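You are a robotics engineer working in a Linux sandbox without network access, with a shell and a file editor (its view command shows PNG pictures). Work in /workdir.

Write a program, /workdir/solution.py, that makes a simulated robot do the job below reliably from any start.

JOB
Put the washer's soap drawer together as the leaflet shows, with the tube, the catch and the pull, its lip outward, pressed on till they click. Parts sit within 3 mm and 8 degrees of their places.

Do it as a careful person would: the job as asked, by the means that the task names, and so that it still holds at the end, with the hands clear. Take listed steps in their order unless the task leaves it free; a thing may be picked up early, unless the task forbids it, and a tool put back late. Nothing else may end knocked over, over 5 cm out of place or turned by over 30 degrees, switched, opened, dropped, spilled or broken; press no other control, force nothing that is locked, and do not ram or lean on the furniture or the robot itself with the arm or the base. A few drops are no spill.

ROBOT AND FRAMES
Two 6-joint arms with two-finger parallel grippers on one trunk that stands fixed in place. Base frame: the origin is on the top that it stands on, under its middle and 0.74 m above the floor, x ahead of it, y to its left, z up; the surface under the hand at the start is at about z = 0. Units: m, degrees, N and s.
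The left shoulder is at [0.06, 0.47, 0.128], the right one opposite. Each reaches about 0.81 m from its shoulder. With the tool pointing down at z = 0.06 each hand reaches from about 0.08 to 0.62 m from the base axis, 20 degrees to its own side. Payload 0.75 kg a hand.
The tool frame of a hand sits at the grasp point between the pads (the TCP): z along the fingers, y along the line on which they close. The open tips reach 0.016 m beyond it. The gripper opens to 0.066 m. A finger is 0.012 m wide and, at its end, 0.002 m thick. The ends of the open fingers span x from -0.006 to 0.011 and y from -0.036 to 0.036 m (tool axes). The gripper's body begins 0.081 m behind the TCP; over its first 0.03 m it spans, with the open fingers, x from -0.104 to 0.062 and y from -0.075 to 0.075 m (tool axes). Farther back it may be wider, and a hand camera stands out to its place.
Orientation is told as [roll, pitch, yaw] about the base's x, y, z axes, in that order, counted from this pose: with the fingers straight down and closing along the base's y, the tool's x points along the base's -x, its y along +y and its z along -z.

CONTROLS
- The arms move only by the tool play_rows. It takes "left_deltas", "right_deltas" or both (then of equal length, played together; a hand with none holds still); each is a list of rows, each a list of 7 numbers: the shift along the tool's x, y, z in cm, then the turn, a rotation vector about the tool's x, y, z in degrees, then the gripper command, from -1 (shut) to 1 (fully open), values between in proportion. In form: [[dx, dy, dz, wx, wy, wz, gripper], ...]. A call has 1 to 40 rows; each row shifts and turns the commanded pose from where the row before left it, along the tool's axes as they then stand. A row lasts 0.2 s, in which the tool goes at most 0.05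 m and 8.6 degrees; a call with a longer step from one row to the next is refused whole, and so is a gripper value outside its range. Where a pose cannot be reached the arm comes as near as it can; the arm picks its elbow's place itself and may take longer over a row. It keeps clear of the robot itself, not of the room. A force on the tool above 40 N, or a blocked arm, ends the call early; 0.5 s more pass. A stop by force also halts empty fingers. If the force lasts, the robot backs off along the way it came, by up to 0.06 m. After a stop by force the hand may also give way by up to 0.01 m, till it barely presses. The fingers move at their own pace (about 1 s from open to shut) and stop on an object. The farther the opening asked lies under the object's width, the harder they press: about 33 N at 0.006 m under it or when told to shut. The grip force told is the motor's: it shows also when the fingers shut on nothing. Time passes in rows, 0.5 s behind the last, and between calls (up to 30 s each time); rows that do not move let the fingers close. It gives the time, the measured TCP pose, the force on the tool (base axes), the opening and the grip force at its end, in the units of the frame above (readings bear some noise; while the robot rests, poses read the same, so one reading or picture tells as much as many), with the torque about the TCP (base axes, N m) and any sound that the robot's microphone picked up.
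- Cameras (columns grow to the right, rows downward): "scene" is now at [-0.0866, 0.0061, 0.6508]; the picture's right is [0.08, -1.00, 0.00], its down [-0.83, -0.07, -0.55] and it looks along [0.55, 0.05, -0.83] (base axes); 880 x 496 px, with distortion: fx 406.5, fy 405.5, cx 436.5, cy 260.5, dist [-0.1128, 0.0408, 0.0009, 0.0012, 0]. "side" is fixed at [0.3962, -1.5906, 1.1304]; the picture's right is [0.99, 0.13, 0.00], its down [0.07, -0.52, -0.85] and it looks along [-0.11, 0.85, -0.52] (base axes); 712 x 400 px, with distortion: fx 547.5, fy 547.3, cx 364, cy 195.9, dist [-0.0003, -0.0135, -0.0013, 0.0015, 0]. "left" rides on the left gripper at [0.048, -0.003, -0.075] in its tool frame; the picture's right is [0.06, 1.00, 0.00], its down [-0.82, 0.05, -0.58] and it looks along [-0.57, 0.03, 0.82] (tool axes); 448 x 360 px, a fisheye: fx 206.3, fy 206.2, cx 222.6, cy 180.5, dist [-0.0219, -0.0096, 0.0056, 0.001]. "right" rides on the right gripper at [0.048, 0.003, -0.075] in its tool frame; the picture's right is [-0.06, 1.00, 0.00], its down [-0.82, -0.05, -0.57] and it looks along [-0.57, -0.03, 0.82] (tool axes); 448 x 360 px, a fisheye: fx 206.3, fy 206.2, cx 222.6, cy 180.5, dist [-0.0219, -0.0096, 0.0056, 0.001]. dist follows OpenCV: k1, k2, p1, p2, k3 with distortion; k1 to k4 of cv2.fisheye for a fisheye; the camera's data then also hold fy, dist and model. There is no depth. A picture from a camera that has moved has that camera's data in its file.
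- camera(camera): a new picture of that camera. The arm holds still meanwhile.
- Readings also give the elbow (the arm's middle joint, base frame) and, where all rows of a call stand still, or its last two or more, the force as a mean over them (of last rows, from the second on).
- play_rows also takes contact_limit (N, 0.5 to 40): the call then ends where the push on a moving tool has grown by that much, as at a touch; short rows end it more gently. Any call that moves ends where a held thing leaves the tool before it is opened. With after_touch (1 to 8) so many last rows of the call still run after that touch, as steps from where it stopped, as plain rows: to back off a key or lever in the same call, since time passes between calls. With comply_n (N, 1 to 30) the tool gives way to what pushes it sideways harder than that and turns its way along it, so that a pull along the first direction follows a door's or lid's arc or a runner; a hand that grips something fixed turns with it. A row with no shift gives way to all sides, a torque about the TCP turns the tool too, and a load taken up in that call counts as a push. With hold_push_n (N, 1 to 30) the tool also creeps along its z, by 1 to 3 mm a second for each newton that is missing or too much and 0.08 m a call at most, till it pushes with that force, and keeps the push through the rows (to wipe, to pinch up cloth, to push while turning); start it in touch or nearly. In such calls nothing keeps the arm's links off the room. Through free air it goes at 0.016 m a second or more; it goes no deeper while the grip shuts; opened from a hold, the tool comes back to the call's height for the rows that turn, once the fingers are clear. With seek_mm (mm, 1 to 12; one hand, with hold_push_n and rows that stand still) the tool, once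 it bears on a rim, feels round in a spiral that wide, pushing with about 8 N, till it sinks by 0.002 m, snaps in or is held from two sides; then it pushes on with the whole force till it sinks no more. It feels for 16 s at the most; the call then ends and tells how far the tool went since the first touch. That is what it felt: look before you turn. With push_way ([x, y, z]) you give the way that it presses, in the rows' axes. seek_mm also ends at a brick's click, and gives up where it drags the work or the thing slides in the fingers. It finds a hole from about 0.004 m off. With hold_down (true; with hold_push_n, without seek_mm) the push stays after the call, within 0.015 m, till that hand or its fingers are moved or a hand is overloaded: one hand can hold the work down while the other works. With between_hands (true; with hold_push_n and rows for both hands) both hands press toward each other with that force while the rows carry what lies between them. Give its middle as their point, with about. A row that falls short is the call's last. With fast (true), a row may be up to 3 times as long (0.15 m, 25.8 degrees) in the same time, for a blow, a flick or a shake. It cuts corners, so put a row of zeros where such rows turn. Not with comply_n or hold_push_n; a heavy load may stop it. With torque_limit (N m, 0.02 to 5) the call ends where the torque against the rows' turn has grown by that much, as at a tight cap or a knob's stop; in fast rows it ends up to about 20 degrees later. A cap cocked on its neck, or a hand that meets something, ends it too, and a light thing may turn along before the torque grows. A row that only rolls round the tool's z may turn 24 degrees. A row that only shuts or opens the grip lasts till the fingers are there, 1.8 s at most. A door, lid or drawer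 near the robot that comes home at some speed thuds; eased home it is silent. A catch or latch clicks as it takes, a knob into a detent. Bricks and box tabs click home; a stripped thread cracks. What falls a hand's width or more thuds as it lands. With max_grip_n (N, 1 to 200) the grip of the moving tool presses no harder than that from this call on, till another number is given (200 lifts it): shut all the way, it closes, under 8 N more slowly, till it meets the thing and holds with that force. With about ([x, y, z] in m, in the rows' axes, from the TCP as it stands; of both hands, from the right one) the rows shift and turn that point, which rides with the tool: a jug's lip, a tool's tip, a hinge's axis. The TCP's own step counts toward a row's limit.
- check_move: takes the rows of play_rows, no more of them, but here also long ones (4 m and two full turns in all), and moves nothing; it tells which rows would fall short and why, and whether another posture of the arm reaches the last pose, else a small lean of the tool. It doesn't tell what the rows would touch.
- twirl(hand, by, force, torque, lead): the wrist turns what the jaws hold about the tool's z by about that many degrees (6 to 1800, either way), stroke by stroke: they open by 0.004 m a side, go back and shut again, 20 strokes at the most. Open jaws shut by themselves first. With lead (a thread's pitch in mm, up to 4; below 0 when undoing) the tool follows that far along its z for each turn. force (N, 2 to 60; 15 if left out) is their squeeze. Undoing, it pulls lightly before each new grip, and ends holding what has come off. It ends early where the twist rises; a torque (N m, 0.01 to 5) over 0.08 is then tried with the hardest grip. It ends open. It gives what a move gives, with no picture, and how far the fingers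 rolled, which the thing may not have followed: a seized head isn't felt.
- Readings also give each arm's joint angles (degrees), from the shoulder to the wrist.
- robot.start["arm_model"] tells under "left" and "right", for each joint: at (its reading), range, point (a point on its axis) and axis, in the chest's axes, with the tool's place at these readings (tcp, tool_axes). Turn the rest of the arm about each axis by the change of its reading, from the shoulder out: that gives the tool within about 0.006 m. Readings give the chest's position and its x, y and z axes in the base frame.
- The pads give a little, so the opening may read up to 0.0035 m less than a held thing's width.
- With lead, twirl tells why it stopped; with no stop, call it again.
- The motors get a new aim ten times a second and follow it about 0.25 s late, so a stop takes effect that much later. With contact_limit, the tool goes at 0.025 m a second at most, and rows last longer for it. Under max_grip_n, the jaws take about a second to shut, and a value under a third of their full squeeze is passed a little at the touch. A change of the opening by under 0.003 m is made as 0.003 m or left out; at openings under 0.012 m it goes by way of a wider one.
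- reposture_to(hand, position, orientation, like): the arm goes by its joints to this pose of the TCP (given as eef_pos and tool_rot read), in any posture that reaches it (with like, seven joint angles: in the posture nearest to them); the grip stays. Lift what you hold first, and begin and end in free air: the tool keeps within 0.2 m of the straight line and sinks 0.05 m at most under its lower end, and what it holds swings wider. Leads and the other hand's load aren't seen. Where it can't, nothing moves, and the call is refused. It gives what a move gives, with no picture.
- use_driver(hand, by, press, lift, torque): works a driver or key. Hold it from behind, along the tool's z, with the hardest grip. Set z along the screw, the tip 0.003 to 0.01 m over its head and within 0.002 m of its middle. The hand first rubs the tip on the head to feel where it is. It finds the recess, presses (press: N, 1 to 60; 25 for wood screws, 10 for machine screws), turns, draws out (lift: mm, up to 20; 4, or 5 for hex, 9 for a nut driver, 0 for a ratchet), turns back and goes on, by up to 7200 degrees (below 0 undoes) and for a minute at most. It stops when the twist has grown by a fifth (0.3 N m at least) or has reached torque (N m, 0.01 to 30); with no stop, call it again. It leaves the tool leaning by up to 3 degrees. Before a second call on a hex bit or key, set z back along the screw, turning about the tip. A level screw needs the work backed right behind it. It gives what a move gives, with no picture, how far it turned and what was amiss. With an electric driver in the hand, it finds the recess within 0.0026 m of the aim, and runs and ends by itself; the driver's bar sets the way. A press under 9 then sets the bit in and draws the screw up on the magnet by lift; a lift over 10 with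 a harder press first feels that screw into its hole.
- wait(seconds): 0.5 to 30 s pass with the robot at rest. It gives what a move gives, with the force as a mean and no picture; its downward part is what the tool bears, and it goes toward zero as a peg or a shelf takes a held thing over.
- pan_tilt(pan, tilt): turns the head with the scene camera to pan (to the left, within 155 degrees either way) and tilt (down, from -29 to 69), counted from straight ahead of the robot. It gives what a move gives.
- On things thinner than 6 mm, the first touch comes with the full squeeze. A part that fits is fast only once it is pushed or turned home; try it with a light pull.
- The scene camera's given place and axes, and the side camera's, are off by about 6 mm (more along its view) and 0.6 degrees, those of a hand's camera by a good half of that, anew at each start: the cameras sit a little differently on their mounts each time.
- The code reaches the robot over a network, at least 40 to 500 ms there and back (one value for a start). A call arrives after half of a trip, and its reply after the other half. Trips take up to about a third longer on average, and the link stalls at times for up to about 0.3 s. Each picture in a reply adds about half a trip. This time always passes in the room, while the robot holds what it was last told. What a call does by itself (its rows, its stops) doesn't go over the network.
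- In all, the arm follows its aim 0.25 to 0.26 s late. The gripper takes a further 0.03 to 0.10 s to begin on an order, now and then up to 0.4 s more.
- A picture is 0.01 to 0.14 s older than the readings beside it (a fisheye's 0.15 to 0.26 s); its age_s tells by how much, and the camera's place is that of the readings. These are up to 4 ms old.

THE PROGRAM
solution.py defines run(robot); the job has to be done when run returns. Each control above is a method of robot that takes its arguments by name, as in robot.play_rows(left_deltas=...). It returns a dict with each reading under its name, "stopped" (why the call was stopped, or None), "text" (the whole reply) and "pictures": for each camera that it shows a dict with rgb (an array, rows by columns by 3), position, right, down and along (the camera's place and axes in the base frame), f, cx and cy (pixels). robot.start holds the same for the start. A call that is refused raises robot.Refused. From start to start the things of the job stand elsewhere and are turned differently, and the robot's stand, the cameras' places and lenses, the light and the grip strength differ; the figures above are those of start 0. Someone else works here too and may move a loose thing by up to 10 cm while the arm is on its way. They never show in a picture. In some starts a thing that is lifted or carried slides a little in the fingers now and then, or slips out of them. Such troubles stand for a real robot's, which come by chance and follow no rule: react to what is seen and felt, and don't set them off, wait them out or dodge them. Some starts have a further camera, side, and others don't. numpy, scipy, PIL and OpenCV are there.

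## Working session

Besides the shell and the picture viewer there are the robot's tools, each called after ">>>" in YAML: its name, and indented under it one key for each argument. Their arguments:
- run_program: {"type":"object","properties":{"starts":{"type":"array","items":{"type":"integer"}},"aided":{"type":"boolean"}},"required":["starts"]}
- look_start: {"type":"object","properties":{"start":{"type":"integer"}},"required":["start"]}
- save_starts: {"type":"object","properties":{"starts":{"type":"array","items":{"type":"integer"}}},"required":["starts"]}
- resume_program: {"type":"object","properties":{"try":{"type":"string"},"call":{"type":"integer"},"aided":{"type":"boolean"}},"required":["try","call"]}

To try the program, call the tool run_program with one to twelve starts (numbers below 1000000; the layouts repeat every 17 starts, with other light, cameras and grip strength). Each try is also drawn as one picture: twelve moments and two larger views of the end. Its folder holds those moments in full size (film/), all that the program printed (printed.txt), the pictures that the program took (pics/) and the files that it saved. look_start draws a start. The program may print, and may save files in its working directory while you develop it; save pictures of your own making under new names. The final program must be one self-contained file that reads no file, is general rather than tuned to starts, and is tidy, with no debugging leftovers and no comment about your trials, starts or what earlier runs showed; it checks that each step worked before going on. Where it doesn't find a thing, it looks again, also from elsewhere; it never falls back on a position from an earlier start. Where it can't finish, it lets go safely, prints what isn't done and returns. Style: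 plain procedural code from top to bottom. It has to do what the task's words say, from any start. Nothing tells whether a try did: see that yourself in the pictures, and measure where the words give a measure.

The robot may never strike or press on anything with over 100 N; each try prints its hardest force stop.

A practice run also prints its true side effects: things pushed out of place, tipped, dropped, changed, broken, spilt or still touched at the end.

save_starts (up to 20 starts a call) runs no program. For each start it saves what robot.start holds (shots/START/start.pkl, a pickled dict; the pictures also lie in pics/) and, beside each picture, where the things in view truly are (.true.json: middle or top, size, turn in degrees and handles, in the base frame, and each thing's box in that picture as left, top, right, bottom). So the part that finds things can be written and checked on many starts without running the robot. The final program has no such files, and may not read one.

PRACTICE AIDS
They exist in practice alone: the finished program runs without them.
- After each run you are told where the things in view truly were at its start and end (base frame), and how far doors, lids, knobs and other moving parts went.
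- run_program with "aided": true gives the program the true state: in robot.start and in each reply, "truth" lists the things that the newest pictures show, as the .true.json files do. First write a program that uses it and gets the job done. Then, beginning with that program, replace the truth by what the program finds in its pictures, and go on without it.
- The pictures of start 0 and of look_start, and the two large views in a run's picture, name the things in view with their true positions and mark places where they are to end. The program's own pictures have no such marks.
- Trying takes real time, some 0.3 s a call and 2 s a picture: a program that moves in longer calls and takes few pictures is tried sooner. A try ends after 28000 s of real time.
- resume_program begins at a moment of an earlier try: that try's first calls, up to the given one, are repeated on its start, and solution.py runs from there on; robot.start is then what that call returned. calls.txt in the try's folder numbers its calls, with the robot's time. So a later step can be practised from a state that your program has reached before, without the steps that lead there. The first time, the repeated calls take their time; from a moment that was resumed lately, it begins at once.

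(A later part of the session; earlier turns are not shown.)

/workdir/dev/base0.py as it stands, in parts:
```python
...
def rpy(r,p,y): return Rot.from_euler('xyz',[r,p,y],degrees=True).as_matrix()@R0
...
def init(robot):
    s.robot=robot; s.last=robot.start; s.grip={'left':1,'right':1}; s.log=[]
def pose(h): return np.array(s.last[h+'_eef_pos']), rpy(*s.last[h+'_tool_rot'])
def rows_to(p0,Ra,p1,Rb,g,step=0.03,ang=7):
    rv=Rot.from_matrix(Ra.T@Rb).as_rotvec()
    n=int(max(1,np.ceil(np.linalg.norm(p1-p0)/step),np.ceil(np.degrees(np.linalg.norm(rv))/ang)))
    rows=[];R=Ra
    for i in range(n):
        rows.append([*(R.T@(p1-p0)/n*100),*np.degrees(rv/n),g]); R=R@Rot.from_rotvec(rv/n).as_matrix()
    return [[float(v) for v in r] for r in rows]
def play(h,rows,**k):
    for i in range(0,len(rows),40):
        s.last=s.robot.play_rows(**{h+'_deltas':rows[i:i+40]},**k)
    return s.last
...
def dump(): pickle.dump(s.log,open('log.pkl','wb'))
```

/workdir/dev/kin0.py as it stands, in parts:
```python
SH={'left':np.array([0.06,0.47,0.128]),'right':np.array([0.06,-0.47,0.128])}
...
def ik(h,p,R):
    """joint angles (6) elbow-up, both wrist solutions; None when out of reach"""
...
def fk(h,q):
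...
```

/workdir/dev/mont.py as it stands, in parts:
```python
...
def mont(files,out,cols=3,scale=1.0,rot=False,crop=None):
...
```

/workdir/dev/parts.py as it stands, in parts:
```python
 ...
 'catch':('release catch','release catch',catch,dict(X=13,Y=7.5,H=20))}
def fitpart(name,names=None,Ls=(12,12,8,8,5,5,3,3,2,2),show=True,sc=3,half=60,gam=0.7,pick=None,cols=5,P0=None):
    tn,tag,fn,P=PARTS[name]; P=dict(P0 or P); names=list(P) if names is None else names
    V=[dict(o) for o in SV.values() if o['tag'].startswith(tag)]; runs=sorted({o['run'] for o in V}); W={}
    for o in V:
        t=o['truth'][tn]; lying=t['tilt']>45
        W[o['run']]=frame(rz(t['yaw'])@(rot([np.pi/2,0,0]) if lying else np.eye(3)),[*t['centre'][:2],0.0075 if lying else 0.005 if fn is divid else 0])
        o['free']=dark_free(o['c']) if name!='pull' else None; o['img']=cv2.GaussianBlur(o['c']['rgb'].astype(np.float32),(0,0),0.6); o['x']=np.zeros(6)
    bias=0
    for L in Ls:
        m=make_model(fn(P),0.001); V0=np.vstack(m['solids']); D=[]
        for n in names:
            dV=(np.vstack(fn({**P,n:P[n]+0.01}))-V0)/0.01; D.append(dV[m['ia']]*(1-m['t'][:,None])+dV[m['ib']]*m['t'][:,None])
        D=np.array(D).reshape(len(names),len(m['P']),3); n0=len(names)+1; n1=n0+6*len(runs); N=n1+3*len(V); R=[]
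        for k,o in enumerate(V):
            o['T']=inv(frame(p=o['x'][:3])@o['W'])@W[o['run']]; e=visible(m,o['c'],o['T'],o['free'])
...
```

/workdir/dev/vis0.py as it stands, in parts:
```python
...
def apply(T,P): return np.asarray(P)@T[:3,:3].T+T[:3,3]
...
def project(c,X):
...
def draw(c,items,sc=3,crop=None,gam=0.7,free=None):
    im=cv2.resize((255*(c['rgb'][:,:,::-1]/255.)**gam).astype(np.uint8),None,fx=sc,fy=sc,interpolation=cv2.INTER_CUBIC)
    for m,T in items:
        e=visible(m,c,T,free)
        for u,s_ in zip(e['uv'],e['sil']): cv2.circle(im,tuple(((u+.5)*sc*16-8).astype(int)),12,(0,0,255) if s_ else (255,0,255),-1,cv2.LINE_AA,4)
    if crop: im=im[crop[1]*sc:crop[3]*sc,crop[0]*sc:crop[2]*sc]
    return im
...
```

View /workdir/pics/m.png

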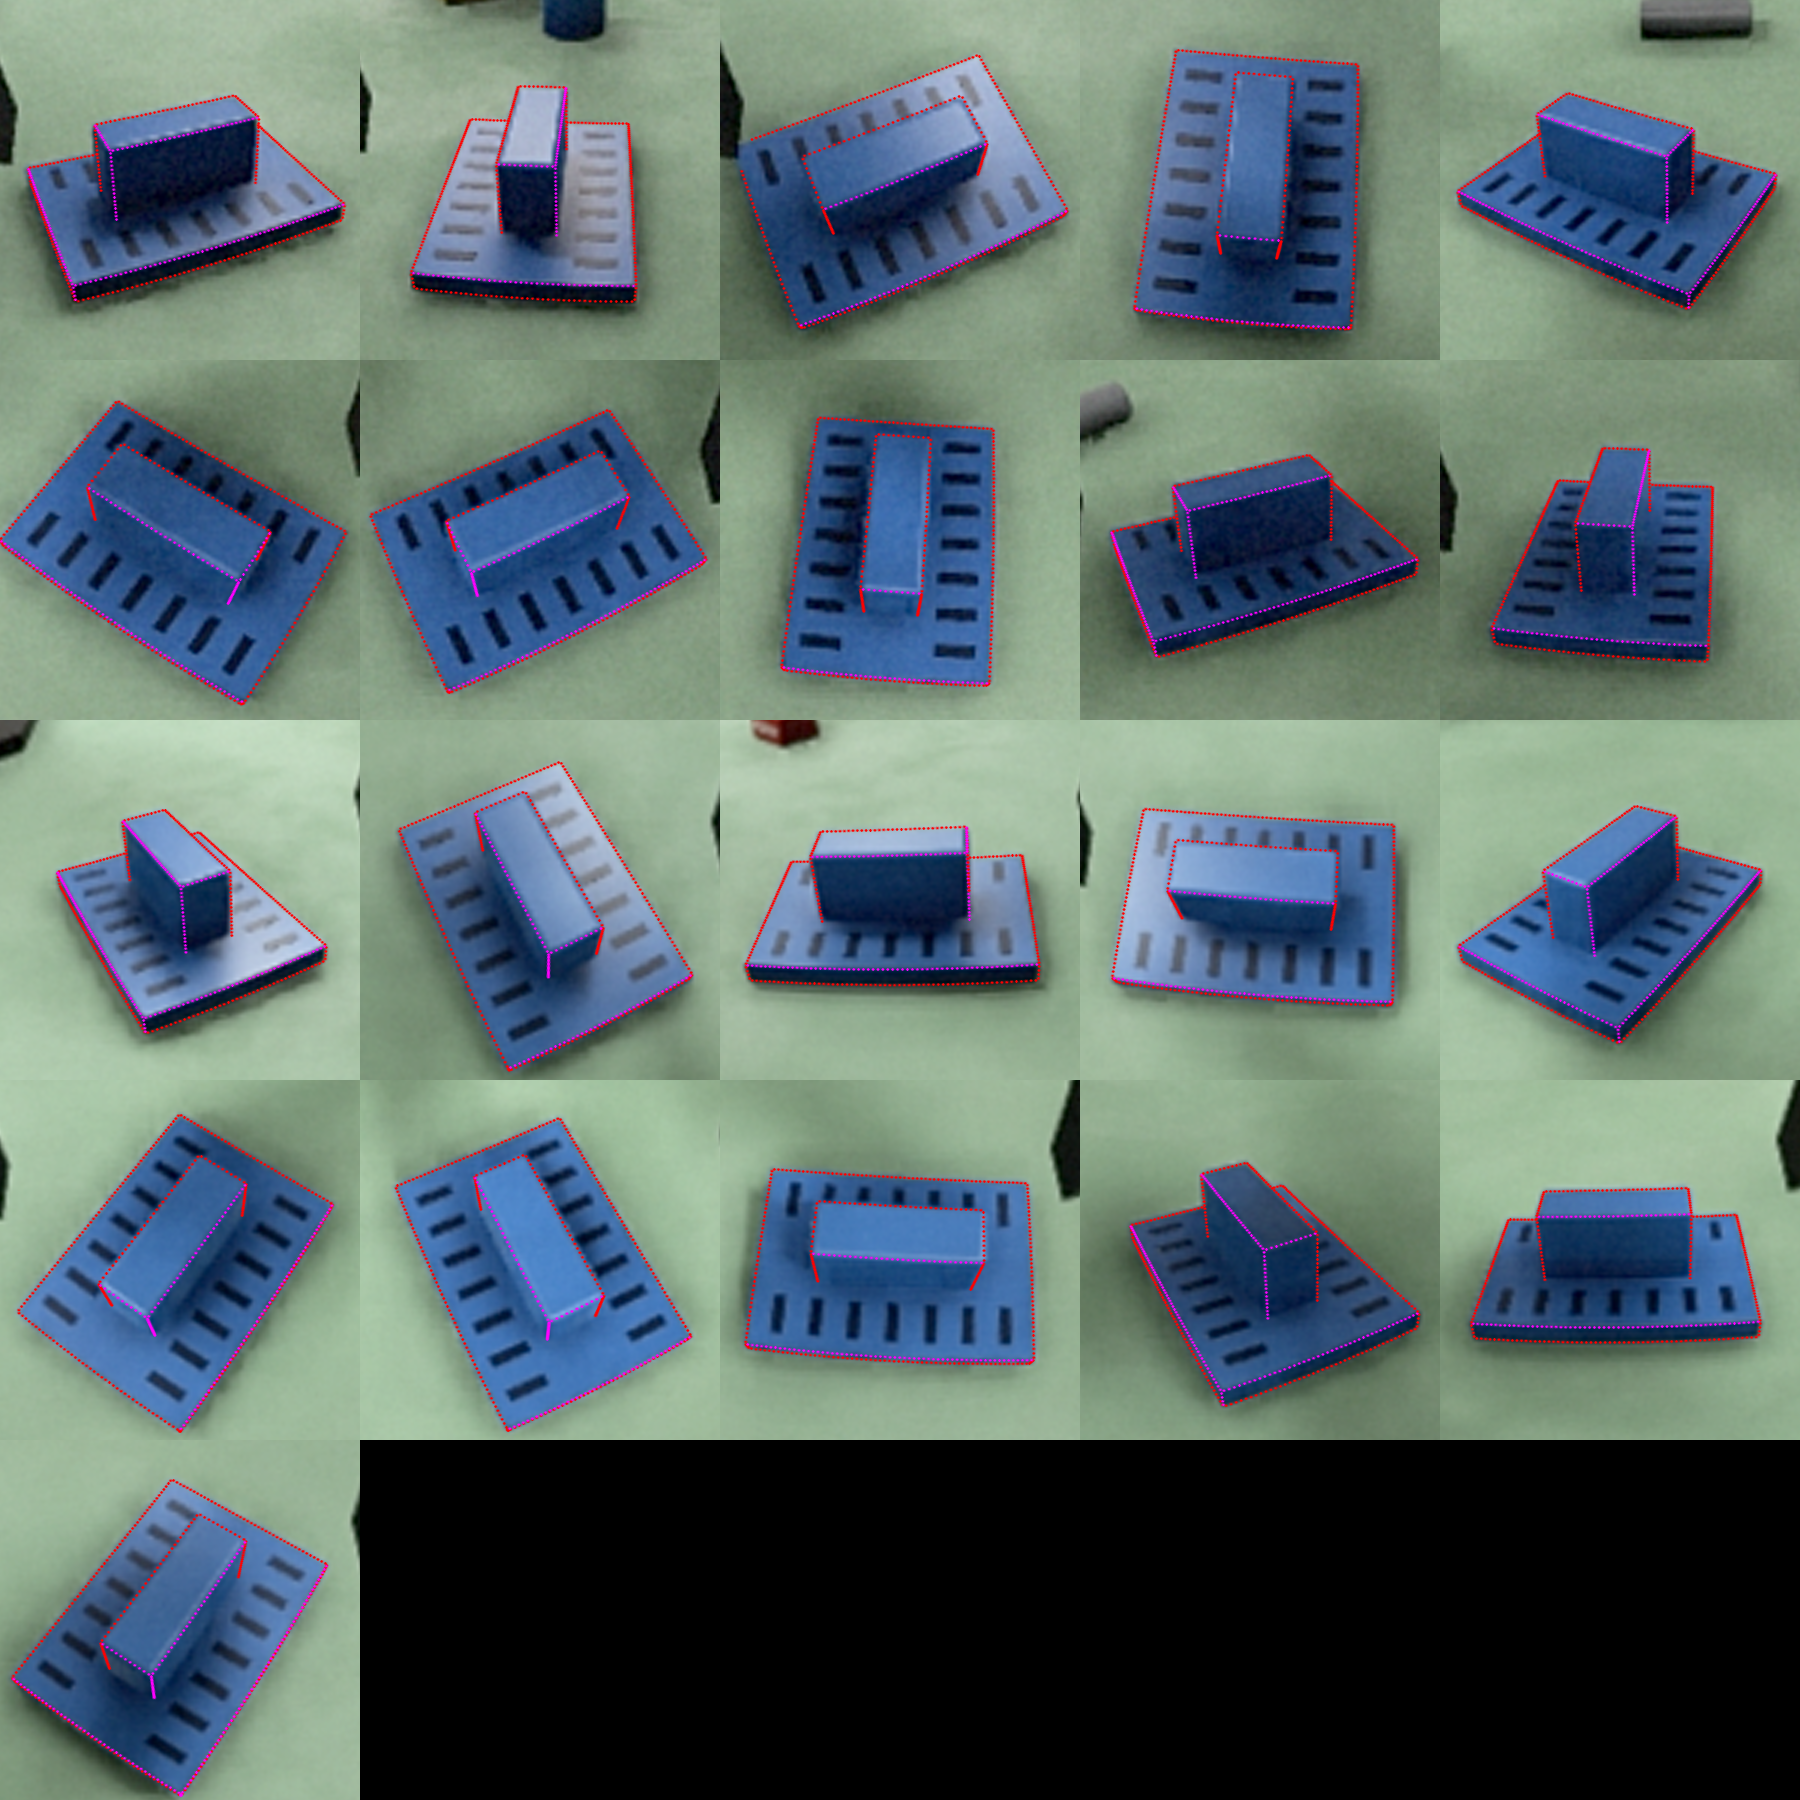

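```bash
cd /workdir; python - <<'E'
s=open('dev/parts.py').read()
s=s.replace("        o['free']=dark_free","        W[o['run']][:2,3]+={(8,'left'):(9.2e-3,-3.5e-3),(8,'right'):(1.5e-3,3e-3),(10,'left'):(-1e-3,2e-3),(10,'right'):(-2e-3,-2e-3)}[(o['run'],o['hand'])]\n        o['free']=dark_free")
s=s.replace("Ls=(12,12,8,8,5,5,3,3,2,2)","Ls=(6,6,6,5,4,4,3,3,2,2,2)")
open('dev/parts.py','w').write(s)
E
python - <<'E'
import sys; sys.path.insert(0,'/workdir/dev')
from parts import *
fitpart('front',show=False); fitpart('tube',show=False)
fitpart('soak',show=False)
fitpart('gate',pick=[0,2,3,5,7,9,10,12,14,16,18,20],cols=4,sc=4,half=55)
E
```

```text
front X=84.31 Y=6.70 H=55.44 px=26.43 py=1.03 pr=0.57 pz=62.23 bias 0.06 res 0.31 view shift rms [0.734 0.371 0.423]
   8 [185.608 254.397   0.248] [175. 257.  32.] [0.    0.001 1.   ]
   10 [ 91.876 220.41    1.664] [ 93. 222.  32.] [ 0.003 -0.     1.   ]
tube r=7.32 H=38.59 bias 0.01 res 0.58 view shift rms [0.022 0.026 0.016]
   8 [ 256.625 -219.799    9.681] [ 255. -222.    8.] [-0.001  1.     0.006]
soak X=23.72 t=1.83 h=38.01 hx=15.19 hy=4.78 H=50.61 bias 0.06 res 0.58 view shift rms [0.379 0.421 0.158]
   8 [310.708 192.226   9.6  ] [300. 196.  33.] [-0.005  0.026  1.   ]
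   10 [351.825 223.16    7.653] [352. 221.  33.] [-0.006  0.001  1.   ]
gate X=23.39 t=1.76 h=35.15 hx=14.69 hy=5.49 H=48.65 bias -0.13 res 0.45 view shift rms [0.452 0.49  0.166]
   8 [259.107 174.057  12.153] [250. 177.  33.] [-0.002 -0.019  1.   ]
   10 [298.763 235.929  10.615] [300. 234.  33.] [-0.009 -0.04   0.999]
```

View /workdir/pics/m.png

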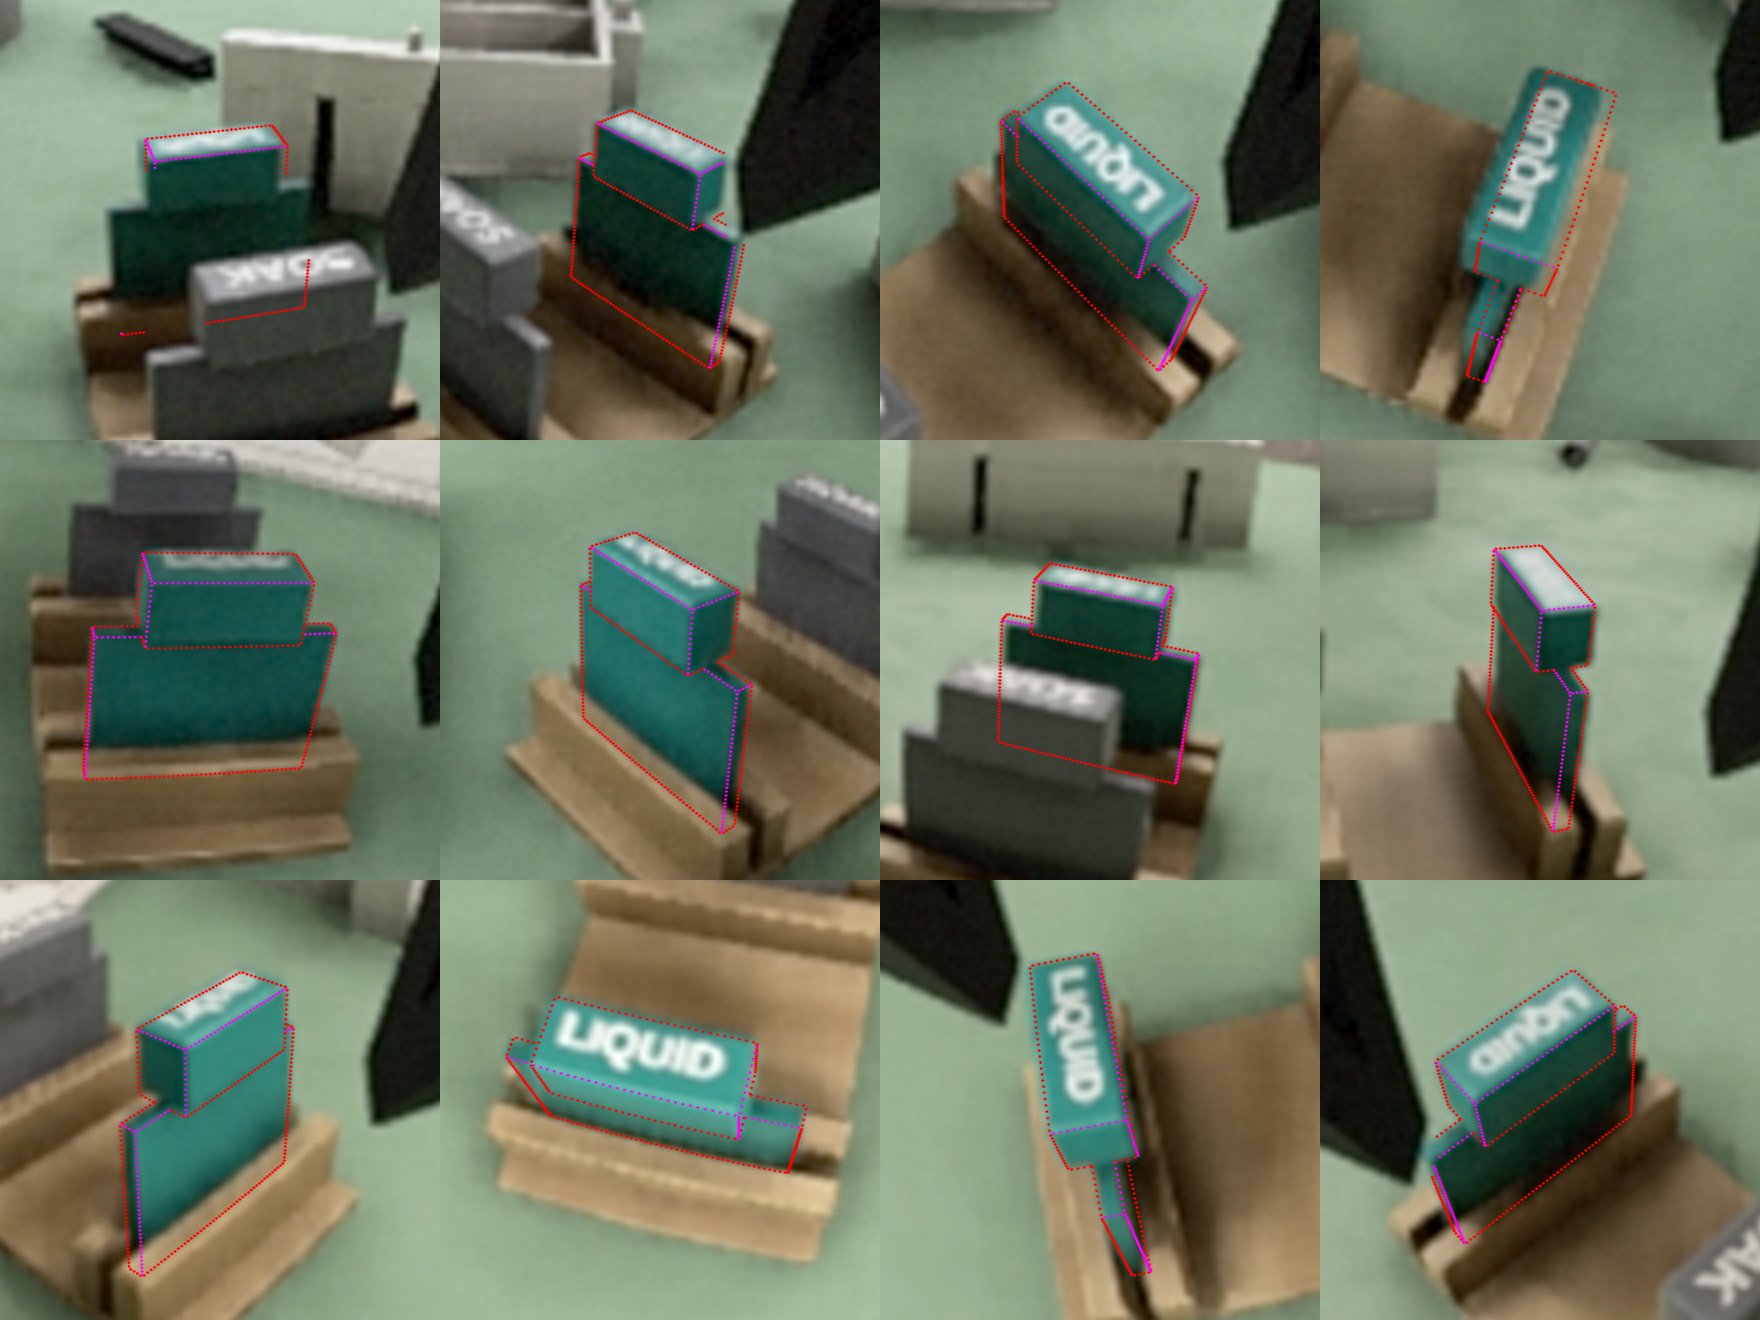

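```bash
cd /workdir; python - <<'E'
import sys; sys.path.insert(0,'/workdir/dev')
from parts import *
V,P,m=fitpart('pull',show=False,names=['X','Y','y0','bx','y1'],P0=dict(X=42,Y=9.7,H=13.5,h=10,bx=42,y0=-4,y1=9.7))
ims=[]
for o in V[:15]:
    u=project(o['c'],apply(o['T'],np.zeros(3))).astype(int); half=62; u=np.clip(u,half,[448-half,360-half])
    im=draw(o['c'],[],sc=3,crop=(u[0]-half,u[1]-half,u[0]+half,u[1]+half),gam=0.5)
    a=project(o['c'],apply(o['T'],np.array([0,-0.02,0.0]))); cv2.circle(im,tuple(((a-u+half)*3).astype(int)),3,(0,0,255),-1)
    ims.append(im[::-1,::-1])
mont(ims,'pics/m.png',5)
E
```

```text
pull X=42.26 Y=9.20 H=13.50 h=10.00 bx=42.21 y0=-2.57 y1=8.90 bias -0.76 res 0.28 view shift rms [0.276 0.34  0.208]
   8 [ 41.852 123.558  -0.277] [ 33. 128.   7.] [ 0.012 -0.036  0.999]
   10 [242.721 397.696  -2.149] [244. 395.   7.] [ 0.008 -0.03   1.   ]
```

View /workdir/pics/m.png

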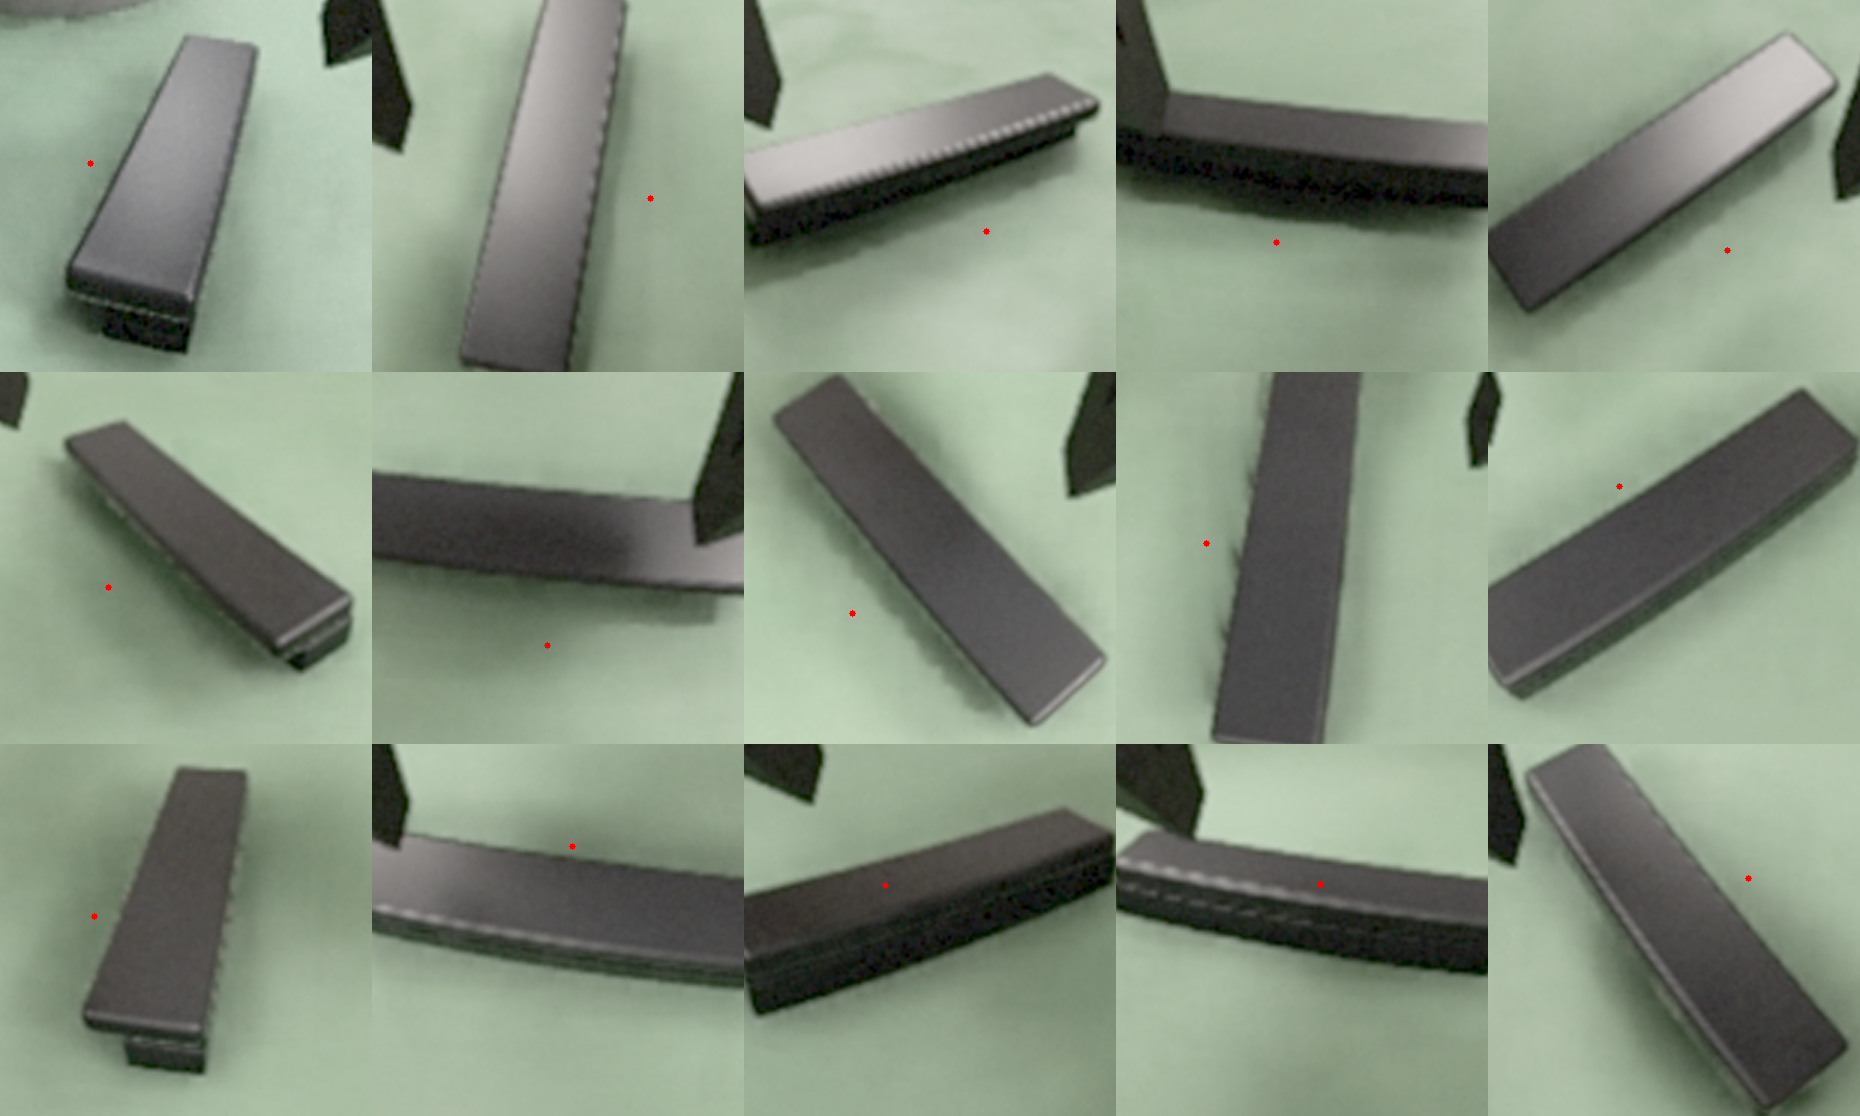

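```bash
cd /workdir; cat > dev/e6.py <<'E'
def run(robot):
    init(robot); out=[]; t0=time.time(); rng=np.random.default_rng(1)
    cmd={h:pose(h) for h in SH}
    def seq(h,qs,tag,goal=None,**k):
        p0,Ra=cmd[h]; rows=[]
        for q in qs:
            p1,Rb=fk(h,q); rows+=rows_to(p0,Ra,p1,Rb,s.grip[h],0.045,8); p0,Ra=p1,Rb
        cmd[h]=(p0,Ra); r=play(h,rows,**k); q=ik(h,*pose(h))
        out.append(dict(h=h,tag=tag,cmd=qs[-1].copy(),q=q,goal=goal,F=r[h+'_ft_force'],clock=r['clock'],stop=r['stopped'])); return q
    def line(a,b,n): return [a+(b-a)*i/n for i in range(1,n+1)]
    def mv(h,q):
        qa=ik(h,*cmd[h]); return seq(h,line(qa,q,int(max(1,np.ceil(np.abs(q-qa).max()/3)))),'mv')
    for h,m in (('left',1),('right',-1)): mv(h,ik(h,np.array([0.25,0.38*m,0.2]),rpy(0,0,0)))
    for h,m in (('right',-1),('left',1)):
        for P in ([0.27,0.0,0.12],[0.22,0.08*m,0.12]):
            R=rpy(0,0,-m*50); mv(h,ik(h,np.array(P)+[0,0,0.03],R)); lag=np.zeros(6)
            for mode,n in (('fast',2),('slow',6)):
                for k in range(4):
                    p=np.array(P)+np.r_[rng.uniform(-0.004,0.004,2),0]; g=ik(h,p,R); d=ik(h,p-[0,0,0.001],R)-g
                    sg=np.where(np.abs(d)>0.005,np.sign(d),1); b=np.array([1.0,1.8,1.8,1.6,1.6,1.6])*sg
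                    for it in range(3):
                        q=seq(h,[g+lag-b]*2+line(g+lag-b,g+lag,n),f'{mode} {it}',g); lag+=g-q
                    lag-=g-q
                    if k%2: seq(h,line(g+lag,g+lag+4*d,2),'down4',g+4*d)
                    else:
                        for j in range(1,5): seq(h,[g+lag+j*d],f'down{j}',g+j*d)
        mv(h,ik(h,np.array([0.25,0.38*m,0.2]),rpy(0,0,0)))
    pickle.dump(out,open('id.pkl','wb')); print(time.time()-t0)
E
cat dev/base0.py dev/kin0.py dev/e6.py > solution.py
```

```text
(no output)
```

>>> run_program:
  starts: [8,3]

```text
start 8: the program ran to its end; ended at 298 s after 184 calls; force stops 0; side effects: none; picture: runs/008_start8/film.png
truly, at the start (base frame, m): soap drawer body middle [0.259, -0.006, 0.022], turned 67.0 degrees; siphon cap middle [0.139, -0.176, 0.022], turned 83.0 degrees; softener cover middle [0.176, -0.283, 0.012], turned -160.0 degrees; liquid gate middle [0.25, 0.177, 0.033], turned -70.0 degrees; soak divider middle [0.3, 0.196, 0.033], turned -70.0 degrees; bleach cup middle [0.074, -0.143, 0.027], turned -37.0 degrees; drawer front middle [0.175, 0.257, 0.032], turned -100.0 degrees; siphon tube middle [0.255, -0.222, 0.008], turned 140.0 degrees; release catch middle [0.374, -0.168, 0.008], turned 72.0 degrees; drawer pull middle [0.033, 0.128, 0.007], turned 41.0 degrees; divider holder middle [0.275, 0.186, 0.011], turned -70.0 degrees; soap drawer leaflet middle [0.531, 0.088, 0.133], turned -98.0 degrees
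truly, at the end (base frame, m): soap drawer body middle [0.259, -0.006, 0.022], turned 67.0 degrees; siphon cap middle [0.139, -0.176, 0.022], turned 83.0 degrees; softener cover middle [0.176, -0.283, 0.012], turned -160.0 degrees; liquid gate middle [0.25, 0.177, 0.033], turned -70.0 degrees; soak divider middle [0.3, 0.196, 0.033], turned -70.0 degrees; bleach cup middle [0.074, -0.143, 0.027], turned -37.0 degrees; drawer front middle [0.175, 0.257, 0.032], turned -100.0 degrees; siphon tube middle [0.255, -0.222, 0.008], turned 140.0 degrees; release catch middle [0.374, -0.168, 0.008], turned 72.0 degrees; drawer pull middle [0.033, 0.128, 0.007], turned 41.0 degrees; divider holder middle [0.275, 0.186, 0.011], turned -70.0 degrees; soap drawer leaflet middle [0.531, 0.088, 0.133], turned -98.0 degrees
194.69577360153198

start 3: the program ran to its end; ended at 271 s after 184 calls; force stops 0; side effects: none; picture: runs/008_start3/film.png
truly, at the start (base frame, m): soap drawer body middle [0.32, -0.039, 0.022], turned 91.0 degrees; siphon cap middle [0.33, -0.376, 0.022], turned -31.0 degrees; softener cover middle [0.382, -0.281, 0.012], turned -133.0 degrees; liquid gate middle [0.346, 0.13, 0.033], turned -99.0 degrees; soak divider middle [0.399, 0.121, 0.033], turned -99.0 degrees; bleach cup middle [0.219, -0.253, 0.027], turned 120.0 degrees; drawer front middle [0.232, 0.197, 0.032], turned -73.0 degrees; siphon tube middle [0.19, -0.171, 0.008], turned 144.0 degrees; release catch middle [0.47, -0.354, 0.008], turned 9.0 degrees; drawer pull middle [0.122, 0.069, 0.007], turned -92.0 degrees; divider holder middle [0.372, 0.126, 0.011], turned -99.0 degrees; soap drawer leaflet middle [0.587, -0.063, 0.133], turned -88.0 degrees
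truly, at the end (base frame, m): soap drawer body middle [0.32, -0.039, 0.022], turned 91.0 degrees; siphon cap middle [0.33, -0.376, 0.022], turned -31.0 degrees; softener cover middle [0.382, -0.281, 0.012], turned -133.0 degrees; liquid gate middle [0.346, 0.13, 0.033], turned -99.0 degrees; soak divider middle [0.399, 0.121, 0.033], turned -99.0 degrees; bleach cup middle [0.219, -0.253, 0.027], turned 120.0 degrees; drawer front middle [0.232, 0.197, 0.032], turned -73.0 degrees; siphon tube middle [0.19, -0.171, 0.008], turned 144.0 degrees; release catch middle [0.47, -0.354, 0.008], turned 9.0 degrees; drawer pull middle [0.122, 0.069, 0.007], turned -92.0 degrees; divider holder middle [0.372, 0.126, 0.011], turned -99.0 degrees
173.68072533607483
```

```bash
cd /workdir; cat > dev/t.py <<'E'
exec(open('dev/base0.py').read()); exec(open('dev/kin0.py').read())
np.set_printoptions(precision=2,suppress=True,linewidth=220,floatmode='fixed',sign=' ')
import collections
for run in ('008_start8','008_start3'):
    O=pickle.load(open(f'runs/{run}/id.pkl','rb')); S_=collections.defaultdict(list)
    for i,o in enumerate(O):
        if o['goal'] is None: continue
        e=(fk(o['h'],o['q'])[0]-fk(o['h'],o['goal'])[0])*1000; S_[o['tag']].append(np.r_[e,o['q']-o['goal']])
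        if run=='008_start8' and i<50: print(o['tag'].ljust(8),e,o['q']-o['goal'],o['cmd']-o['q'])
    for k,v in S_.items(): v=np.array(v); print(run,k,len(v),'lat med/90%',np.percentile(np.hypot(v[:,0],v[:,1]),[50,90]),'z',np.median(np.abs(v[:,2])).round(2),np.median(np.abs(v[:,3:]),0))
E
python dev/t.py
```

```text
fast 0   [ 3.61 -0.10  6.50] [-0.20 -0.47 -0.43 -0.44  0.09 -0.27] [ 0.20  0.47  0.43  0.44 -0.09  0.27]
fast 1   [ 0.01  0.90 -0.30] [ 0.09  0.15 -0.20 -0.12 -0.02 -0.00] [ 0.11  0.32  0.63  0.56 -0.07  0.27]
fast 2   [ 0.31 -0.90  1.00] [-0.10  0.06 -0.29  0.08  0.52  0.29] [ 0.22  0.26  0.92  0.48 -0.59 -0.02]
down1    [ 0.41 -0.30 -0.20] [-0.10  0.31 -0.50  0.11  0.57  0.29] [ 0.21  0.01  1.13  0.45 -0.64 -0.02]
down2    [ 0.31 -0.50 -0.20] [-0.10  0.25 -0.40  0.11  0.53  0.29] [ 0.21  0.07  1.03  0.45 -0.60 -0.02]
down3    [ 0.31 -0.90 -0.80] [-0.13  0.26 -0.29  0.14  0.52  0.26] [ 0.24  0.06  0.93  0.42 -0.59  0.01]
down4    [-0.19 -0.89 -1.80] [-0.04  0.26 -0.10  0.05  0.35  0.36] [ 0.15  0.06  0.73  0.52 -0.42 -0.08]
fast 0   [-0.15 -0.79 -1.60] [ 0.01 -0.05  0.40 -0.07 -0.22  0.21] [ 0.11  0.37  0.23  0.63  0.15  0.06]
fast 1   [ 0.55  0.81  1.60] [-0.07  0.27 -0.77  0.12  0.57  0.02] [ 0.17  0.10  1.00  0.51 -0.42  0.04]
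fast 2   [ 0.45 -0.19  0.80] [-0.03  0.09 -0.31 -0.07  0.34 -0.32] [ 0.20  0.01  1.32  0.57 -0.76  0.36]
down4    [ 0.15 -0.97 -1.20] [-0.03  0.20 -0.11 -0.08  0.35 -0.32] [ 0.20 -0.09  1.11  0.59 -0.77  0.36]
fast 0   [ 0.01 -2.29  0.50] [-0.12 -0.43  0.65  0.03 -0.12 -0.32] [ 0.29  0.54  0.35  0.48 -0.30  0.36]
fast 1   [ 0.31  0.81 -1.30] [ 0.07  0.37 -0.38 -0.16  0.17  0.18] [ 0.22  0.17  0.74  0.64 -0.47  0.17]
fast 2   [-0.79  0.41  0.90] [ 0.07 -0.38  0.47  0.08 -0.54  0.06] [ 0.15  0.55  0.26  0.56  0.07  0.11]
down1    [-0.89  0.31  0.20] [ 0.06 -0.31  0.50  0.11 -0.53  0.05] [ 0.16  0.48  0.24  0.53  0.06  0.12]
down2    [-0.79  0.92  0.10] [ 0.08 -0.17  0.27  0.11 -0.44  0.07] [ 0.14  0.34  0.47  0.53 -0.02  0.10]
down3    [-0.79  0.82  0.40] [ 0.08 -0.19  0.26  0.11 -0.41  0.06] [ 0.14  0.36  0.48  0.53 -0.06  0.11]
down4    [-1.39  0.23 -1.50] [ 0.09 -0.17  0.59  0.17 -0.56  0.07] [ 0.13  0.34  0.15  0.48  0.10  0.10]
fast 0   [-1.02  1.23  0.90] [ 0.09 -0.24  0.25  0.18 -0.47  0.07] [ 0.13  0.42  0.49  0.46  0.00  0.10]
fast 1   [ 0.98  0.23  0.90] [-0.06  0.24 -0.58 -0.07  0.47 -0.06] [ 0.19  0.18  1.07  0.53 -0.46  0.16]
fast 2   [-1.12  0.23 -0.50] [ 0.19  0.08 -0.03 -0.17  0.11  0.10] [ 0.00  0.10  1.10  0.70 -0.57  0.05]
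down4    [-1.31 -0.26 -1.10] [ 0.19 -0.04  0.27 -0.17 -0.09  0.10] [ 0.01  0.21  0.80  0.70 -0.38  0.05]
slow 0   [-0.20 -0.52 -1.70] [ 0.02  0.01  0.31 -0.07 -0.20 -0.07] [ 0.17  0.17  0.76  0.60 -0.27  0.23]
slow 1   [-0.10 -0.12  0.50] [ 0.09 -0.08  0.04 -0.22 -0.00  0.11] [ 0.08  0.25  0.71  0.82 -0.26  0.11]
slow 2   [ 0.50  0.08 -1.20] [-0.12  0.05  0.15  0.19 -0.25 -0.14] [ 0.20  0.20  0.57  0.63 -0.01  0.26]
down1    [ 0.10 -0.12 -1.30] [-0.11  0.13  0.03  0.25 -0.02 -0.14] [ 0.19  0.12  0.69  0.57 -0.24  0.25]
down2    [ 0.20  0.08 -0.50] [-0.11  0.16 -0.19  0.25  0.16 -0.14] [ 0.19  0.09  0.90  0.57 -0.42  0.25]
down3    [ 0.21  0.59  0.10] [-0.12  0.16 -0.29  0.32  0.15 -0.15] [ 0.20  0.09  1.00  0.50 -0.41  0.26]
down4    [ 0.11  0.50  0.80] [-0.11  0.11 -0.34  0.32  0.25 -0.14] [ 0.19  0.14  1.06  0.50 -0.51  0.26]
slow 0   [-0.03 -0.11  0.80] [-0.09 -0.01 -0.14  0.22  0.19 -0.00] [ 0.17  0.26  0.86  0.60 -0.45  0.12]
slow 1   [-0.23  0.29 -1.60] [ 0.05 -0.01  0.32 -0.03 -0.41  0.15] [ 0.12  0.26  0.54  0.63 -0.05 -0.03]
slow 2   [-0.23 -0.11 -0.20] [ 0.05  0.06 -0.07 -0.07  0.13 -0.15] [ 0.07  0.20  0.61  0.70 -0.18  0.12]
down4    [-0.42  0.21  1.50] [ 0.09 -0.01 -0.28 -0.10  0.31 -0.10] [ 0.03  0.27  0.82  0.73 -0.36  0.07]
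slow 0   [ 0.86  0.29  0.50] [-0.05  0.25 -0.53 -0.07  0.40 -0.14] [ 0.17  0.01  1.06  0.70 -0.45  0.11]
slow 1   [-0.34  0.19  0.50] [ 0.02 -0.11  0.09  0.07 -0.10 -0.19] [ 0.15  0.12  0.98  0.63 -0.34  0.30]
slow 2   [ 0.06  0.09  0.80] [ 0.08 -0.02 -0.12 -0.22  0.10  0.40] [ 0.07  0.14  1.09  0.85 -0.44 -0.10]
down1    [-1.44  0.69  0.30] [ 0.05  0.02 -0.08  0.32  0.08  0.43] [ 0.09  0.10  1.06  0.31 -0.42 -0.13]
down2    [-1.64  0.80  0.20] [ 0.09 -0.06  0.07  0.29 -0.09  0.47] [ 0.06  0.18  0.91  0.34 -0.25 -0.16]
down3    [-1.93 -0.20 -2.40] [ 0.08  0.02  0.44  0.28 -0.22  0.45] [ 0.07  0.10  0.54  0.35 -0.12 -0.15]
down4    [-1.93 -0.09 -1.60] [ 0.10 -0.06  0.41  0.25 -0.22  0.47] [ 0.05  0.18  0.57  0.38 -0.13 -0.17]
slow 0   [-0.73 -0.23 -0.30] [-0.07 -0.03  0.10  0.35  0.03  0.30] [ 0.22  0.14  0.88  0.28 -0.37  0.00]
slow 1   [ 0.27 -0.13 -0.00] [-0.02 -0.08  0.14 -0.03 -0.16 -0.02] [ 0.24  0.23  0.73  0.31 -0.22  0.02]
slow 2   [ 0.07  0.47  1.80] [ 0.14  0.06 -0.46 -0.32  0.38  0.06] [ 0.11  0.16  1.19  0.63 -0.59 -0.04]
down4    [-0.42  0.59  1.20] [ 0.20 -0.03 -0.18 -0.35  0.10  0.24] [ 0.04  0.26  0.91  0.66 -0.32 -0.22]
fast 0   [ 3.73  1.08  6.40] [-0.16 -0.52 -0.51 -0.55  0.04 -0.01] [ 0.16  0.52  0.51  0.55 -0.04  0.01]
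fast 1   [ 0.13  0.68 -0.50] [ 0.09  0.05  0.03 -0.16 -0.24  0.14] [ 0.07  0.47  0.48  0.71  0.19 -0.13]
008_start8 fast 0 16 lat med/90% [ 1.36  3.76] z 0.8 [ 0.08  0.17  0.37  0.13  0.22  0.20]
008_start8 fast 1 16 lat med/90% [ 0.77  1.12] z 0.55 [ 0.07  0.13  0.09  0.11  0.16  0.16]
008_start8 fast 2 16 lat med/90% [ 0.83  1.24] z 0.7 [ 0.06  0.10  0.25  0.08  0.27  0.11]
008_start8 down1 16 lat med/90% [ 0.84  1.80] z 0.5 [ 0.07  0.14  0.28  0.11  0.25  0.13]
008_start8 down2 16 lat med/90% [ 1.03  1.79] z 0.9 [ 0.09  0.16  0.29  0.11  0.22  0.14]
008_start8 down3 16 lat med/90% [ 1.15  1.94] z 0.8 [ 0.08  0.16  0.29  0.10  0.32  0.15]
008_start8 down4 32 lat med/90% [ 0.92  1.89] z 0.6 [ 0.09  0.11  0.27  0.13  0.25  0.15]
008_start8 slow 0 16 lat med/90% [ 0.82  1.57] z 0.8 [ 0.08  0.08  0.09  0.10  0.11  0.09]
008_start8 slow 1 16 lat med/90% [ 0.58  1.22] z 0.6 [ 0.05  0.08  0.12  0.08  0.11  0.13]
008_start8 slow 2 16 lat med/90% [ 0.53  1.14] z 0.75 [ 0.08  0.06  0.16  0.14  0.19  0.13]
008_start3 fast 0 16 lat med/90% [ 1.22  3.96] z 0.45 [ 0.16  0.07  0.15  0.15  0.09  0.20]
008_start3 fast 1 16 lat med/90% [ 0.94  1.41] z 0.3 [ 0.13  0.10  0.20  0.07  0.22  0.12]
008_start3 fast 2 16 lat med/90% [ 0.74  1.44] z 0.4 [ 0.10  0.12  0.20  0.15  0.30  0.28]
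008_start3 down1 16 lat med/90% [ 0.74  1.06] z 0.55 [ 0.07  0.18  0.19  0.07  0.20  0.17]
008_start3 down2 16 lat med/90% [ 0.74  1.34] z 0.3 [ 0.08  0.18  0.24  0.09  0.25  0.20]
008_start3 down3 16 lat med/90% [ 0.90  1.38] z 0.5 [ 0.08  0.17  0.19  0.10  0.18  0.19]
008_start3 down4 32 lat med/90% [ 0.80  1.29] z 0.4 [ 0.08  0.13  0.24  0.08  0.21  0.17]
008_start3 slow 0 16 lat med/90% [ 0.61  1.25] z 0.7 [ 0.07  0.10  0.19  0.10  0.17  0.09]
008_start3 slow 1 16 lat med/90% [ 0.56  0.90] z 0.6 [ 0.07  0.12  0.15  0.10  0.13  0.13]
008_start3 slow 2 16 lat med/90% [ 0.78  1.06] z 0.45 [ 0.07  0.16  0.20  0.04  0.24  0.16]
```

```bash
cd /workdir; cat > dev/col.py <<'E'
exec(open('/workdir/dev/parts.py').read().split('def fitpart')[0])
import json,glob
def chroma(rgb):
    f=np.log(cv2.GaussianBlur(rgb.astype(np.float32),(0,0),0.8)+10); return np.stack([f[...,0]-f[...,1],f[...,2]-f[...,1],f.mean(2)],-1)
pts={}; ims=[]
for k in range(17):
    st=pickle.load(open(f'shots/{k}/start.pkl','rb')); c=st['pictures']['scene']; C=chroma(c['rgb'])
    g=C[150:450,200:700].reshape(-1,3); mat=np.median(g[(g[:,0]<-0.1)&(g[:,1]<-0.1)],0)
    hm=[]
    for h in SH:
        g=chroma(st['pictures'][h]['rgb'])[10:130,130:320].reshape(-1,3); hm.append(np.median(g[(g[:,0]<-0.05)&(g[:,1]<-0.05)],0))
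    print(k,mat,*hm)
    for t in json.load(open(glob.glob(f'shots/{k}/pics/*scene*.true.json')[0]))['things']:
        x0,y0,x1,y1=t['box']; w,h=x1-x0,y1-y0; P=C[y0+h//3:y1-h//3+1,x0+w//3:x1-w//3+1].reshape(-1,3)-mat
        pts.setdefault(t['name'],[]).append(np.median(P,0))
    N=C-mat; v=np.stack([128+N[...,1]*130,128+N[...,2]*0,128+N[...,0]*130],-1)
    if k in (0,4,7,13): ims+=[c['rgb'][100:,100:780,::-1],np.clip(v,0,255).astype(np.uint8)[100:,100:780]]
for n,v in pts.items(): v=np.array(v); print(n.ljust(20),np.median(v,0),np.percentile(v,15,axis=0),np.percentile(v,85,axis=0))
mont(ims,'pics/m.png',2,1.2)
E
python dev/col.py
```

```text
0 [-0.208 -0.279  4.836] [-0.161 -0.29   4.812] [-0.18  -0.296  4.872]
1 [-0.167 -0.296  4.809] [-0.145 -0.319  4.818] [-0.146 -0.301  4.844]
2 [-0.227 -0.252  4.943] [-0.22  -0.276  4.714] [-0.237 -0.25   4.941]
3 [-0.198 -0.214  5.212] [-0.209 -0.29   5.014] [-0.15  -0.251  4.988]
4 [-0.156 -0.291  4.983] [-0.186 -0.345  4.87 ] [-0.138 -0.28   5.085]
5 [-0.197 -0.273  4.925] [-0.181 -0.292  4.817] [-0.207 -0.302  4.842]
6 [-0.2   -0.292  4.833] [-0.193 -0.282  4.917] [-0.182 -0.278  4.917]
7 [-0.179 -0.326  5.058] [-0.222 -0.288  4.609] [-0.201 -0.318  4.903]
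8 [-0.204 -0.253  4.863] [-0.225 -0.245  4.545] [-0.208 -0.245  4.757]
9 [-0.195 -0.328  4.872] [-0.214 -0.339  4.633] [-0.133 -0.366  5.023]
10 [-0.166 -0.267  4.921] [-0.192 -0.275  4.822] [-0.217 -0.237  4.941]
11 [-0.173 -0.33   5.171] [-0.22  -0.336  4.641] [-0.183 -0.277  4.759]
12 [-0.18  -0.303  4.955] [-0.131 -0.331  4.986] [-0.222 -0.294  4.934]
13 [-0.181 -0.314  4.867] [-0.226 -0.311  4.86 ] [-0.196 -0.301  4.834]
14 [-0.188 -0.233  5.065] [-0.174 -0.247  4.985] [-0.115 -0.305  4.978]
15 [-0.228 -0.255  4.681] [-0.287 -0.254  4.542] [-0.283 -0.249  4.725]
16 [-0.212 -0.26   4.924] [-0.184 -0.287  4.826] [-0.171 -0.288  4.995]
soap drawer body     [ 0.241  0.171 -0.133] [ 0.23   0.156 -0.204] [ 0.251  0.179 -0.034]
siphon cap           [-0.408  0.731 -0.624] [-0.457  0.7   -0.786] [-0.367  0.749 -0.363]
softener cover       [-0.495  0.86  -0.952] [-0.584  0.825 -1.08 ] [-0.455  0.893 -0.811]
liquid gate          [-0.966  0.127 -0.696] [-1.008  0.108 -0.789] [-0.819  0.138 -0.632]
soak divider         [ 0.203  0.2   -0.654] [ 0.185  0.175 -0.73 ] [ 0.22   0.206 -0.571]
bleach cup           [ 0.415 -1.071 -1.196] [ 0.356 -1.156 -1.385] [ 0.52  -1.011 -0.336]
drawer front         [0.184 0.202 0.467] [0.172 0.184 0.361] [0.206 0.221 0.499]
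siphon tube          [ 0.184  0.227 -0.228] [ 0.171  0.211 -0.293] [ 0.197  0.235 -0.133]
release catch        [ 1.603  0.102 -0.8  ] [ 1.527  0.062 -0.865] [ 1.676  0.116 -0.741]
drawer pull          [ 0.186  0.197 -1.406] [ 0.17   0.174 -1.449] [ 0.208  0.209 -1.296]
divider holder       [-0.496  0.09  -0.666] [-0.821 -0.11  -0.756] [ 0.366  0.126 -0.618]
soap drawer leaflet  [0.225 0.165 0.192] [ 0.203  0.147 -1.483] [0.244 0.195 0.357]
```

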